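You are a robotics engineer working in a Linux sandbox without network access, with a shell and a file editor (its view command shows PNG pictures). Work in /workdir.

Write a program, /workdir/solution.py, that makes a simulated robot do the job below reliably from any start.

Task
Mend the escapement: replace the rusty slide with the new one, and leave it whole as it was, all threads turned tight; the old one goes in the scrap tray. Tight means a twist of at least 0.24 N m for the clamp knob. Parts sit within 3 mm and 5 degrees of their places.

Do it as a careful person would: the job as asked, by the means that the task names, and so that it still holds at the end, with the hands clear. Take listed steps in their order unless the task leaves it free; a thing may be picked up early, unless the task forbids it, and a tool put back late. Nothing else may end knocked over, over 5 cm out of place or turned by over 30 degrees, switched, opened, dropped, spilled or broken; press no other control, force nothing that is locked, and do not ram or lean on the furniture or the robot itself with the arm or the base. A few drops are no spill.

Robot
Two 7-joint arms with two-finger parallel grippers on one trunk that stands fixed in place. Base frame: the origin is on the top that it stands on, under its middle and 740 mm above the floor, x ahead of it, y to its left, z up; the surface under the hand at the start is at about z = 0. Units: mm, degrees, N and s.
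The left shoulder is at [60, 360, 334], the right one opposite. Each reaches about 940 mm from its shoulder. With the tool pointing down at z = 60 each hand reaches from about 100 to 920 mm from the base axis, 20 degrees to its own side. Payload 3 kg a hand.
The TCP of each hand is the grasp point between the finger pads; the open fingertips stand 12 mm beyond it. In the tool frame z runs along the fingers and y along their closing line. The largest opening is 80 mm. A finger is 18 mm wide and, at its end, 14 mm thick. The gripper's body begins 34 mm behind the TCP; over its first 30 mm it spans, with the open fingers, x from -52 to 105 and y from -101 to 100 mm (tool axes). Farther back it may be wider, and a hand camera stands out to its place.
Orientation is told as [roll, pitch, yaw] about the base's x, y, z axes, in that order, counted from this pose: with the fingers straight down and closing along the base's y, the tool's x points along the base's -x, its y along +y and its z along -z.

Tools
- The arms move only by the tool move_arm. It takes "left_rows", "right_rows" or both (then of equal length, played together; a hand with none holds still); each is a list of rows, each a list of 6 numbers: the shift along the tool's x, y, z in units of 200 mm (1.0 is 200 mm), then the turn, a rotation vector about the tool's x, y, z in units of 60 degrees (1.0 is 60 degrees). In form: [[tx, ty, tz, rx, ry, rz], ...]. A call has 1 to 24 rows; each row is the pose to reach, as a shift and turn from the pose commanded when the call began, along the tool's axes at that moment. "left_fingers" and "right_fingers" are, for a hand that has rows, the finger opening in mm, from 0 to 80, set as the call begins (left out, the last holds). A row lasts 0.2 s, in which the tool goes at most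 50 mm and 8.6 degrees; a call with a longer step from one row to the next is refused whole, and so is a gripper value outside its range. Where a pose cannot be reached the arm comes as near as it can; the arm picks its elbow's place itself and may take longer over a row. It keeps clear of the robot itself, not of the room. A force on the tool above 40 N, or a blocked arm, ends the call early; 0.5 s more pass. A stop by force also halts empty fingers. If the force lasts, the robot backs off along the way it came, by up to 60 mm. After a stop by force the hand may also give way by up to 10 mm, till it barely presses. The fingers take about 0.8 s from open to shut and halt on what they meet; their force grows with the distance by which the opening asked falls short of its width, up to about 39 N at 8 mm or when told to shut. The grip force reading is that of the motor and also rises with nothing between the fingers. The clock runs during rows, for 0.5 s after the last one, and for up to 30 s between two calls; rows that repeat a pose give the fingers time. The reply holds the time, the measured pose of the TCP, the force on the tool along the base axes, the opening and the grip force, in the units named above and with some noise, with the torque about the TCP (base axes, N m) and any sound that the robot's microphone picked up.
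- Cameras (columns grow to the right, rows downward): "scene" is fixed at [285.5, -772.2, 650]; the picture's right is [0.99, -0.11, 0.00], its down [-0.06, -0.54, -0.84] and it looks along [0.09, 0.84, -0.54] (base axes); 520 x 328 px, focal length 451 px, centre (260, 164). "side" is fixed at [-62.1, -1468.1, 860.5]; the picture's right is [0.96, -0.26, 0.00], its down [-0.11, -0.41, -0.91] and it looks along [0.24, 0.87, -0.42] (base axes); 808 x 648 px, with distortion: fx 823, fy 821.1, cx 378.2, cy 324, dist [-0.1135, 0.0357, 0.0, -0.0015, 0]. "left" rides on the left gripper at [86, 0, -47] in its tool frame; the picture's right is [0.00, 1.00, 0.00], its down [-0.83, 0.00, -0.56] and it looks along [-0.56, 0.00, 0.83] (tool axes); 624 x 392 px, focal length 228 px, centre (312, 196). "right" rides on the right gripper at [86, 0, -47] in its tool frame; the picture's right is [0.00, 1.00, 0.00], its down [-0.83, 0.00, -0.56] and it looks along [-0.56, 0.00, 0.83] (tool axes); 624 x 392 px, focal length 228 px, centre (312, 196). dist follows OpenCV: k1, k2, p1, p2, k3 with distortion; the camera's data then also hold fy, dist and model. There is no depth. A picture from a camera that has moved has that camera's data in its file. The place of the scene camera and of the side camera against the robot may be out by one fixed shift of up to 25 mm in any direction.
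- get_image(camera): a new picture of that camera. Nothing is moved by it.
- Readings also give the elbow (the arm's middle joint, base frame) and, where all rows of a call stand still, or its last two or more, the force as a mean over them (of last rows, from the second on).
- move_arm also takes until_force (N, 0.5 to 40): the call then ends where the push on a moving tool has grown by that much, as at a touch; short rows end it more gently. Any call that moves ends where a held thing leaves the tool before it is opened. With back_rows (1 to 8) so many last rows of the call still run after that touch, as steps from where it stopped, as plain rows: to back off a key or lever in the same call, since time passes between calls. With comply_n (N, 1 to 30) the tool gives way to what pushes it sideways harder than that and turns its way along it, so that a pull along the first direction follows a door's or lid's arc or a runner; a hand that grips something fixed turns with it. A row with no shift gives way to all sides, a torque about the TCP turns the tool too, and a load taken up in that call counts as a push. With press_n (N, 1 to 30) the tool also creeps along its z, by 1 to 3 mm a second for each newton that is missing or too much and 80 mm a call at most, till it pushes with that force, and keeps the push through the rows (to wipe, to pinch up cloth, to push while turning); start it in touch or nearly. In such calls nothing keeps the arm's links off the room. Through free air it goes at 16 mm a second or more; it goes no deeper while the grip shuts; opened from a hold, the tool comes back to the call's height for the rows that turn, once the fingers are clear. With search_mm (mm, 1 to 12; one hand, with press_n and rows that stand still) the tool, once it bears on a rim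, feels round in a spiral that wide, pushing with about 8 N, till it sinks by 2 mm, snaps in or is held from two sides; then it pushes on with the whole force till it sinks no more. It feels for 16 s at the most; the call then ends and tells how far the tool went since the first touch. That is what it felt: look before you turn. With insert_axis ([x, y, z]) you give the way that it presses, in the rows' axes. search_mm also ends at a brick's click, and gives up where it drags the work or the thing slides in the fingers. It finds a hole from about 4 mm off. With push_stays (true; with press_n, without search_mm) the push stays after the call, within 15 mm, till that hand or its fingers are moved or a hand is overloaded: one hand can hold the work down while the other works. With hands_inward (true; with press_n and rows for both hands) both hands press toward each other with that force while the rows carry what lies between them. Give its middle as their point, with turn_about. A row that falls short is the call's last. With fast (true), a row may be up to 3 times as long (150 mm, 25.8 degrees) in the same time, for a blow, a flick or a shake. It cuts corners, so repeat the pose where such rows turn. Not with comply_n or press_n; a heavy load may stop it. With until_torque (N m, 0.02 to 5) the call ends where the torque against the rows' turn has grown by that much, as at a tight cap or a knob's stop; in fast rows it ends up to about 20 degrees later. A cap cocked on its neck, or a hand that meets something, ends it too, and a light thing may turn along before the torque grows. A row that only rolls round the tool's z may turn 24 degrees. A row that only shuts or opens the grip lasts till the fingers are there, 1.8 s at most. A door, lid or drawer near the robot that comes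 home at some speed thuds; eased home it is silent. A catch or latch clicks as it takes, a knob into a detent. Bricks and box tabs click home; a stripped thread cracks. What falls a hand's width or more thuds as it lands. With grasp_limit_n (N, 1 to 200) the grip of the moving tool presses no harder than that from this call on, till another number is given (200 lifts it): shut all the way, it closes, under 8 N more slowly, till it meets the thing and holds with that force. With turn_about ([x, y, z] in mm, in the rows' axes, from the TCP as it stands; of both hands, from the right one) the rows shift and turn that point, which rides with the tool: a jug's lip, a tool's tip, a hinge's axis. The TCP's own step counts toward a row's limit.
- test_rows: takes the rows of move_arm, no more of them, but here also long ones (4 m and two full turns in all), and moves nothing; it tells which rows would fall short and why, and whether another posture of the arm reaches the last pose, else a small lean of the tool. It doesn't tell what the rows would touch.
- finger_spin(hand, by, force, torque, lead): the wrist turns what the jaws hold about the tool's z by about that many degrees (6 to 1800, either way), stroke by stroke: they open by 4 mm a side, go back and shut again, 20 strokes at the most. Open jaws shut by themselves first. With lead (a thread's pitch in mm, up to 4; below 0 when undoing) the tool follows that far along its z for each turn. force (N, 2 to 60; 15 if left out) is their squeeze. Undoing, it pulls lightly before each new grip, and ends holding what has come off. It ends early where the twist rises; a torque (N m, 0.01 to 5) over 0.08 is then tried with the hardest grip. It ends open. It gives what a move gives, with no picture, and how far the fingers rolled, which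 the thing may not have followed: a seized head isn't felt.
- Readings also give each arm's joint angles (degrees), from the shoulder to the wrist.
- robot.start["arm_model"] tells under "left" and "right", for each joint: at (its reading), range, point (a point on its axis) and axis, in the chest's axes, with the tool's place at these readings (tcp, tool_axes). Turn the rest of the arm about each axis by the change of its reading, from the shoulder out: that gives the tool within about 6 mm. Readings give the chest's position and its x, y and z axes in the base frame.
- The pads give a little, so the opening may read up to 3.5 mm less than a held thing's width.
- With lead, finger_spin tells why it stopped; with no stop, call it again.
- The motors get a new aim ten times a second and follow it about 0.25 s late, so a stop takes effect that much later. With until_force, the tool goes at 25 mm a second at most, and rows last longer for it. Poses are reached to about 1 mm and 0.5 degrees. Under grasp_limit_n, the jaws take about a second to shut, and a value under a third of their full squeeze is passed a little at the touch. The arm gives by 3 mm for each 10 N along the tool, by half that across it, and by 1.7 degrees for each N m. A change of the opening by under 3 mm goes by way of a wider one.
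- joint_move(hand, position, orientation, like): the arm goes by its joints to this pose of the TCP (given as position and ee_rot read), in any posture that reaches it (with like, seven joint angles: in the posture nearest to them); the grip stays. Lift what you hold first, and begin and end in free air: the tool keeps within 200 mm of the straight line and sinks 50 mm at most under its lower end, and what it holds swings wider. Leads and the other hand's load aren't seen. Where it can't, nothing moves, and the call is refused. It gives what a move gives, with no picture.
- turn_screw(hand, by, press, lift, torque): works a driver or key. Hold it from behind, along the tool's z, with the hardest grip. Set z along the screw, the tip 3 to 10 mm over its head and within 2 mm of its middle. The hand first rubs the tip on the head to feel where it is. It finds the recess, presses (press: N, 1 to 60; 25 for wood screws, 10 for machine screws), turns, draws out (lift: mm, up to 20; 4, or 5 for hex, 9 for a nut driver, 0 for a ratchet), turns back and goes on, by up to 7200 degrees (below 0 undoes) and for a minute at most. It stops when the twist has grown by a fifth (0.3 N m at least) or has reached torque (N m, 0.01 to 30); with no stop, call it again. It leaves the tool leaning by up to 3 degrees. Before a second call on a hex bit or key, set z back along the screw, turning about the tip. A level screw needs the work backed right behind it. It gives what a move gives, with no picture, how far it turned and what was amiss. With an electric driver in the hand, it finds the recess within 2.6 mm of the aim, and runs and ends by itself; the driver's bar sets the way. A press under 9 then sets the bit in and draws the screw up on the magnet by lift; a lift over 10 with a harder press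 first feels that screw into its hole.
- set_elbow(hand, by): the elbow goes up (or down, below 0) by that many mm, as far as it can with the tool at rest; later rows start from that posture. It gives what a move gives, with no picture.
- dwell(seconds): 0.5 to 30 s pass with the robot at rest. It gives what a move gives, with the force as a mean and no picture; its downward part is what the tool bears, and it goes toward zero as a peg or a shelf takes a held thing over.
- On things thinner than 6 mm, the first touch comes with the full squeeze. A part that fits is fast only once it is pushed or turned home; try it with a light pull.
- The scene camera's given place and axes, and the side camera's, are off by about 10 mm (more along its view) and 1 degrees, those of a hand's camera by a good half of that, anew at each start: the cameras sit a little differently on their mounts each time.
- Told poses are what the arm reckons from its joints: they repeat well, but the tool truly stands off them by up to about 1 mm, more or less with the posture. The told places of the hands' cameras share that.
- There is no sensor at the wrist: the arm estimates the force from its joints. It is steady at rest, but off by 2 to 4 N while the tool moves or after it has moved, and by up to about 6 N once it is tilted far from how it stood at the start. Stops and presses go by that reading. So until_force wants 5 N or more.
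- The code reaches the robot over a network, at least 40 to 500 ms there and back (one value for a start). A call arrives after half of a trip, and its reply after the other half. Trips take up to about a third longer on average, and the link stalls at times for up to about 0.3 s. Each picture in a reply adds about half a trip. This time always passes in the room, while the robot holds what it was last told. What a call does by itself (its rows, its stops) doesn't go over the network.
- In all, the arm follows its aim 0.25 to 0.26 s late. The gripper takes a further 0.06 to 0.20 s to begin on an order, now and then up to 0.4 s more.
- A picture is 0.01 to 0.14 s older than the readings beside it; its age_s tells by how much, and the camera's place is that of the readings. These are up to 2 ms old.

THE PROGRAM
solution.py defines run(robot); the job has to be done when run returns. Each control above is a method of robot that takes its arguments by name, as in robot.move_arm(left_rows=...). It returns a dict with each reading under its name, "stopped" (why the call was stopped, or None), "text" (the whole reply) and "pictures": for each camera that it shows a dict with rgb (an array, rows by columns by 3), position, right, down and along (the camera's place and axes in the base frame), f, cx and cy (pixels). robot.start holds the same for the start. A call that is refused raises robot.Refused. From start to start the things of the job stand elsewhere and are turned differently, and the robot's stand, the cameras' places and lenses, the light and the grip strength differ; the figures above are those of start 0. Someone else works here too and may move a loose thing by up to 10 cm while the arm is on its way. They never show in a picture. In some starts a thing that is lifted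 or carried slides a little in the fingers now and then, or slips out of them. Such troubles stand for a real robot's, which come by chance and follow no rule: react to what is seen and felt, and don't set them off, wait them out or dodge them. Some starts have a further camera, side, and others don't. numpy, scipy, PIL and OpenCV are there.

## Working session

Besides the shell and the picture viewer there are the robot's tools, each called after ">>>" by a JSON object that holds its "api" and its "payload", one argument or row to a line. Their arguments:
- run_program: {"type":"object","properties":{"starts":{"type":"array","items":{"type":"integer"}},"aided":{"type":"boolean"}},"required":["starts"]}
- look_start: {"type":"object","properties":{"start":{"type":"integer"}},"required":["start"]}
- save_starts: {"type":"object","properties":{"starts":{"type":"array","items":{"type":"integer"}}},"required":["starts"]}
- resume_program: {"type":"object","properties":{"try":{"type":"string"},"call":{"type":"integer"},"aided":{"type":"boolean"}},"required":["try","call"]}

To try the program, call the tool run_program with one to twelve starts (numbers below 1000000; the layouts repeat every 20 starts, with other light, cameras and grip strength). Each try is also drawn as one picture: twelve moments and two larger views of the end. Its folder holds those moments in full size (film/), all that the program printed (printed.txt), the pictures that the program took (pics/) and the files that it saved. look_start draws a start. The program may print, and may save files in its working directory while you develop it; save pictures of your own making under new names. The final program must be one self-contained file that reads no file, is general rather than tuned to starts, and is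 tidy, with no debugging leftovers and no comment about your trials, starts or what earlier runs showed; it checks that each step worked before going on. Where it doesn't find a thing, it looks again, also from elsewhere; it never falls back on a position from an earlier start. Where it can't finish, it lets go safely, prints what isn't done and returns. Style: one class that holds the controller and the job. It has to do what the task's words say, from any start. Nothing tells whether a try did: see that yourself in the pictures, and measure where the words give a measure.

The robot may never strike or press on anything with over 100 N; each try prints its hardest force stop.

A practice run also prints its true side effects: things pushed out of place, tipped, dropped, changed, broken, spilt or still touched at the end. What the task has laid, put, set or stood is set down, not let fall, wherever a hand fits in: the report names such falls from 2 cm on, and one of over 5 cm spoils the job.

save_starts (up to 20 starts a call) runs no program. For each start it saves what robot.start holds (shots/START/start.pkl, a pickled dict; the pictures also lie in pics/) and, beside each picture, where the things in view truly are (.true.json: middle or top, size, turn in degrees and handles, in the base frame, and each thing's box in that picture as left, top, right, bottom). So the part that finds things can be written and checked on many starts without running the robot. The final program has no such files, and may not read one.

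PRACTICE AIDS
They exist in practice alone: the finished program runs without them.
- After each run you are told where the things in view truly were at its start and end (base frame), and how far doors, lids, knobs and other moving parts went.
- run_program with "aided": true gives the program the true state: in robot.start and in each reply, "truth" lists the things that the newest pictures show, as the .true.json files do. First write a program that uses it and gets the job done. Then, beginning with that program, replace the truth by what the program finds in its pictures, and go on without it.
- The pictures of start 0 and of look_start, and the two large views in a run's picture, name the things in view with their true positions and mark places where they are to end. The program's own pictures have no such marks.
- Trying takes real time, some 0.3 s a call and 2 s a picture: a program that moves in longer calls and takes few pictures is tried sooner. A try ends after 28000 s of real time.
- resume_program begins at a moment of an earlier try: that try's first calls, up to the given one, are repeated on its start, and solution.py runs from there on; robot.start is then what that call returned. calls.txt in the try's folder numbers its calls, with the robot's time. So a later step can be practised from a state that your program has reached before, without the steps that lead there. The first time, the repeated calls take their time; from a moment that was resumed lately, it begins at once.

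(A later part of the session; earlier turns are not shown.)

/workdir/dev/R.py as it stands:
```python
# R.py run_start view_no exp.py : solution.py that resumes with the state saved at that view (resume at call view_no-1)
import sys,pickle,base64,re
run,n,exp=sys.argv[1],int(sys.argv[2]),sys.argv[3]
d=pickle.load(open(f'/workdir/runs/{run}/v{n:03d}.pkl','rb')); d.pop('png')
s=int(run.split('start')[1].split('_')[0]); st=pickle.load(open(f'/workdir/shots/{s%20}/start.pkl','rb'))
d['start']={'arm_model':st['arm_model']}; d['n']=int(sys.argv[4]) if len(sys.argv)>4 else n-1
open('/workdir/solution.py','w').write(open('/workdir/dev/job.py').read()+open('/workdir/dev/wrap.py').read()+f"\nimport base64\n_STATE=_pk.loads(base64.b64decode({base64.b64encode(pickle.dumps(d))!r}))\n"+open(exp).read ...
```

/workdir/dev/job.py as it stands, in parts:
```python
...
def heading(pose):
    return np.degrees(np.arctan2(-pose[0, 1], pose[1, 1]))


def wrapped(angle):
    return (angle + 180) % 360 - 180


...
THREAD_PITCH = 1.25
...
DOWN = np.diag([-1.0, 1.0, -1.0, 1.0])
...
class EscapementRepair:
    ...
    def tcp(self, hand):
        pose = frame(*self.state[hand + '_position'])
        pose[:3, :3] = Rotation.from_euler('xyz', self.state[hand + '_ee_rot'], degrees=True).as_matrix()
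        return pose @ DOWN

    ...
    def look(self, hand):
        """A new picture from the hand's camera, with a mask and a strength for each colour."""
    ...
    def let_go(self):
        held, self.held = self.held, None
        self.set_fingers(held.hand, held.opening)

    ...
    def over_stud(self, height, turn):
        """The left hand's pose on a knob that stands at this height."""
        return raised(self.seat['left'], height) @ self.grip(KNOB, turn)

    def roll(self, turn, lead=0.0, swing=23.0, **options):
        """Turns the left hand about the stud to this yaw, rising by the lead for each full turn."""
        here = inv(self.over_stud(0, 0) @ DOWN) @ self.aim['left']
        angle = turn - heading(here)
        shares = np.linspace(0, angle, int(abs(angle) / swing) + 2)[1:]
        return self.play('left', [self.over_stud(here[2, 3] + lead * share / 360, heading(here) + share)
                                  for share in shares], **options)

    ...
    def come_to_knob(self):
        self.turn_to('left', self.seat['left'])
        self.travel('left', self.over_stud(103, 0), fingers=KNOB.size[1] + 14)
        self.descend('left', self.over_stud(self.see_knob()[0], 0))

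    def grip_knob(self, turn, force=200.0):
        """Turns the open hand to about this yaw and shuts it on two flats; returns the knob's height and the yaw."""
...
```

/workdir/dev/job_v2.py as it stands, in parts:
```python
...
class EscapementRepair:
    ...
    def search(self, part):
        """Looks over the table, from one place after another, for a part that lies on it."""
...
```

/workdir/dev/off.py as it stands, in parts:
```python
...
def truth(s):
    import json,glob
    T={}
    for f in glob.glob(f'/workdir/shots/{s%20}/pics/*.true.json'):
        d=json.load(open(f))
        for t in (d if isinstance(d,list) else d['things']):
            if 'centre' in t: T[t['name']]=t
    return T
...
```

```bash
cd /workdir; python3 - <<'E'
import re,glob
for f in sorted(glob.glob('runs/061_*/log.txt')+glob.glob('runs/059_*/log.txt')):
    L=open(f).read().split('\n'); out=[]; prev=None
    for l in L:
        m=re.search(r'#\d+ L \d+ (\{.*?\})? ?\[.*?\] \[(.*?)\] F .*? Tz (\S+)',l)
        if not m: continue
        yaw=float(m.group(2).split(',')[2]); tz=float(m.group(3))
        if "'until_torque': 0.5" in l: out.append('%.0f°/%.2f%s'%(prev[0]-yaw,-tz,'' if 'STOP' in l else '!'))
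        prev=yaw,tz
    print(f[5:17],*out)
E
```

```text
059_start240 19°/0.06 2°/0.40 1°/0.35
059_start241 70°/0.13! 70°/0.05! 70°/0.03! 70°/0.06! 15°/0.32 12°/0.31 1°/0.14
059_start242 70°/-0.17! 70°/-0.04! 70°/-0.03! 70°/-0.01! 10°/0.13 4°/0.23 9°/0.12
059_start244 16°/0.05 5°/0.43 2°/0.50
059_start246 19°/0.21 2°/0.46 2°/0.55
059_start247 21°/0.33 1°/0.25 1°/0.38
059_start248 70°/-0.02! 70°/0.05! 12°/0.07 5°/0.55 1°/0.62
059_start250 13°/0.50 4°/0.09 1°/-0.01
059_start252 70°/-0.23! 70°/-0.03! 8°/0.29 4°/0.43 6°/-0.08
059_start253 18°/0.22 2°/0.09 5°/0.37
059_start255 70°/-0.03! 70°/-0.18! 70°/-0.00! 70°/-0.10! 8°/0.02 1°/0.02 3°/0.18
059_start256 14°/0.19 2°/0.17 2°/0.53
061_start261 16°/0.50 7°/0.40 1°/0.69
061_start263 16°/0.18 1°/0.13 5°/0.57
061_start265 17°/-0.02 3°/0.53 6°/0.43
061_start267 18°/-0.10 2°/0.13 1°/0.59
061_start268 70°/0.01! 16°/-0.08 7°/0.37 1°/0.15
061_start269 70°/-0.02! 70°/-0.11! 70°/-0.24! 10°/-0.03 8°/0.01 2°/0.35
061_start271 70°/-0.10! 70°/0.09! 70°/0.02! 70°/-0.03! 69°/0.03! 70°/0.05! 22°/0.74 1°/0.27 2°/0.06
061_start274 12°/0.30 1°/0.39 6°/0.20
061_start276 70°/-0.02! 70°/-0.18! 70°/-0.04! 8°/0.13 5°/-0.09 1°/-0.10
061_start277 16°/0.43 3°/0.34 1°/0.47
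061_start278 16°/0.45 5°/0.38 4°/0.41
061_start279 22°/0.71 1°/0.53 2°/0.43
```

```bash
cd /workdir/dev; cat > tw.py <<'E'
def _experiment(J, px):
    J.come_to_knob(); out = []
    for limit in (0.24, 0.3, 0.3, 0.5, 0.8):
        h, turn = J.grip_knob(30); y0 = px.truth['clamp knob']['yaw']
        st = J.roll(turn - 24, THREAD_PITCH, swing=1.0, until_torque=limit); a = turn - heading(inv(J.over_stud(0, 0) @ DOWN) @ J.tcp('left'))
        J.let_go(); J.look('left'); out.append('%.2f: hand %.1f knob %.1f%s' % (limit, a, wrapped(y0 - px.truth['clamp knob']['yaw']), '' if st else ' no stop'))
    print(*out, sep=' | ')
E
for r in 061_start277 061_start268 059_start255 059_start252; do echo $r $(ls ../runs/$r/v*.pkl | tail -1); done; n=$(ls ../runs/061_start277/v*.pkl | tail -1 | grep -oE "[0-9]+\.pkl" | cut -d. -f1); python3 R.py 061_start277 $n tw.py; tail -3 ../runs/061_start277/calls.txt
```

```text
061_start277 ../runs/061_start277/v380.pkl
061_start268 ../runs/061_start268/v402.pkl
059_start255 ../runs/059_start255/v469.pkl
059_start252 ../runs/059_start252/v472.pkl
379 734.7 s move_arm
380 735.1 s get_image
381 738.5 s move_arm
```

>>> {"api": "resume_program", "payload": {
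  "try": "061_start277",
  "call": 379,
  "aided": true
}}

```text
start 277: the program ran to its end; ended at 796 s after 39 calls; force stops 0; side effects: none; picture: runs/065_start277/film.png
truly, at the start (base frame, mm): new slide middle [355.0, -215.0, 10.0], turned -85.0 degrees; cover plate middle [240.0, -70.0, 68.0], turned -90.0 degrees; clamp knob middle [240.0, -70.0, 87.0], turned -90.0 degrees; scrap tray top [210.0, 210.0, 4.0], turned -90.0 degrees; leaflet middle [482.0, 126.0, 133.0], turned -82.0 degrees
truly, at the end (base frame, mm): new slide middle [240.0, -69.0, 52.0], turned -90.0 degrees; cover plate middle [240.0, -69.0, 67.0], turned -90.0 degrees; clamp knob middle [240.0, -70.0, 87.0], turned 15.0 degrees; scrap tray top [210.0, 210.0, 4.0], turned -90.0 degrees; scrap tray middle [210.0, 210.0, 15.0], turned -90.0 degrees; leaflet middle [482.0, 126.0, 133.0], turned -82.0 degrees
0.24: hand 0.4 knob 0.0 | 0.30: hand 0.4 knob 0.0 | 0.30: hand 0.1 knob 0.0 | 0.50: hand 0.7 knob 1.0 | 0.80: hand 23.1 knob 4.0 no stop
t 795.4 calls 418
```

```bash
cd /workdir/dev; python3 R.py 059_start255 469 tw.py
```

```text
(no output)
```

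>>> {"api": "resume_program", "payload": {
  "try": "059_start255",
  "call": 468,
  "aided": true
}}

```text
start 255: the program ran to its end; ended at 827 s after 38 calls; force stops 0; side effects: none; picture: runs/066_start255/film.png
truly, at the start (base frame, mm): new slide middle [180.0, -165.0, 10.0], turned 155.0 degrees; cover plate middle [290.0, -70.0, 68.0], turned -90.0 degrees; clamp knob middle [290.0, -70.0, 87.0], turned -90.0 degrees; scrap tray top [260.0, 210.0, 4.0], turned -90.0 degrees; leaflet middle [573.0, 124.0, 133.0], turned -84.0 degrees; scrap tray middle [260.0, 210.0, 15.0], turned -90.0 degrees
truly, at the end (base frame, mm): new slide middle [290.0, -70.0, 52.0], turned -90.0 degrees; cover plate middle [290.0, -70.0, 68.0], turned -90.0 degrees; clamp knob middle [290.0, -70.0, 87.0], turned 4.0 degrees; rusty slide middle [261.0, 200.0, 16.0], turned 180.0 degrees; scrap tray top [260.0, 210.0, 4.0], turned -90.0 degrees; scrap tray middle [260.0, 210.0, 15.0], turned -90.0 degrees; leaflet middle [585.0, 127.0, 133.0], turned -83.0 degrees
0.24: hand 0.5 knob 1.0 | 0.30: hand 0.2 knob 0.0 | 0.30: hand 0.0 knob 0.0 | 0.50: hand 0.8 knob 1.0 | 0.80: hand 1.0 knob 0.0
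t 827.1 calls 506
```

```bash
cd /workdir/dev; python3 R.py 061_start268 402 tw.py
```

```text
(no output)
```

>>> {"api": "resume_program", "payload": {
  "try": "061_start268",
  "call": 401,
  "aided": true
}}

```text
start 268: the program ran to its end; ended at 768 s after 38 calls; force stops 0; side effects: none; picture: runs/067_start268/film.png
truly, at the start (base frame, mm): new slide middle [433.0, -275.0, 10.0], turned 39.0 degrees; cover plate middle [340.0, -120.0, 68.0], turned -90.0 degrees; clamp knob middle [340.0, -120.0, 87.0], turned -90.0 degrees; scrap tray top [310.0, 160.0, 4.0], turned -90.0 degrees; leaflet middle [591.0, 163.0, 133.0], turned -94.0 degrees; scrap tray middle [310.0, 160.0, 15.0], turned -90.0 degrees
truly, at the end (base frame, mm): new slide middle [340.0, -121.0, 52.0], turned -90.0 degrees; cover plate middle [341.0, -119.0, 67.0], turned -90.0 degrees; clamp knob middle [340.0, -120.0, 87.0], turned 154.0 degrees; rusty slide middle [310.0, 161.0, 14.0], turned -150.0 degrees; scrap tray top [310.0, 160.0, 4.0], turned -90.0 degrees; scrap tray middle [310.0, 160.0, 15.0], turned -90.0 degrees; leaflet middle [591.0, 163.0, 133.0], turned -94.0 degrees
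0.24: hand 0.6 knob 1.0 | 0.30: hand 0.0 knob 0.0 | 0.30: hand 0.3 knob 0.0 | 0.50: hand 0.6 knob 0.0 | 0.80: hand 19.9 knob 4.0
t 767.6 calls 439
```

```bash
cd /workdir; cp dev/job.py solution.py
```

```text
(no output)
```

```bash
cd /workdir && cmp solution.py dev/job.py && cmp solution.py runs/064_start310/solution.py && echo SAME && python3 -m py_compile solution.py && echo OK && wc -l solution.py && grep -nE "truth|open\(|pickle|\.json|imwrite|np\.save" solution.py; ls runs | tail -30
```

```text
SAME
OK
1340 solution.py
061_start271
061_start274
061_start276
061_start277
061_start278
061_start279
062_start276
063_start300
063_start301
063_start302
063_start303
063_start304
063_start305
063_start306
063_start307
063_start308
063_start309
064_start310
064_start311
064_start312
064_start313
064_start314
064_start315
064_start316
064_start317
064_start318
064_start319
065_start277
066_start255
067_start268
```

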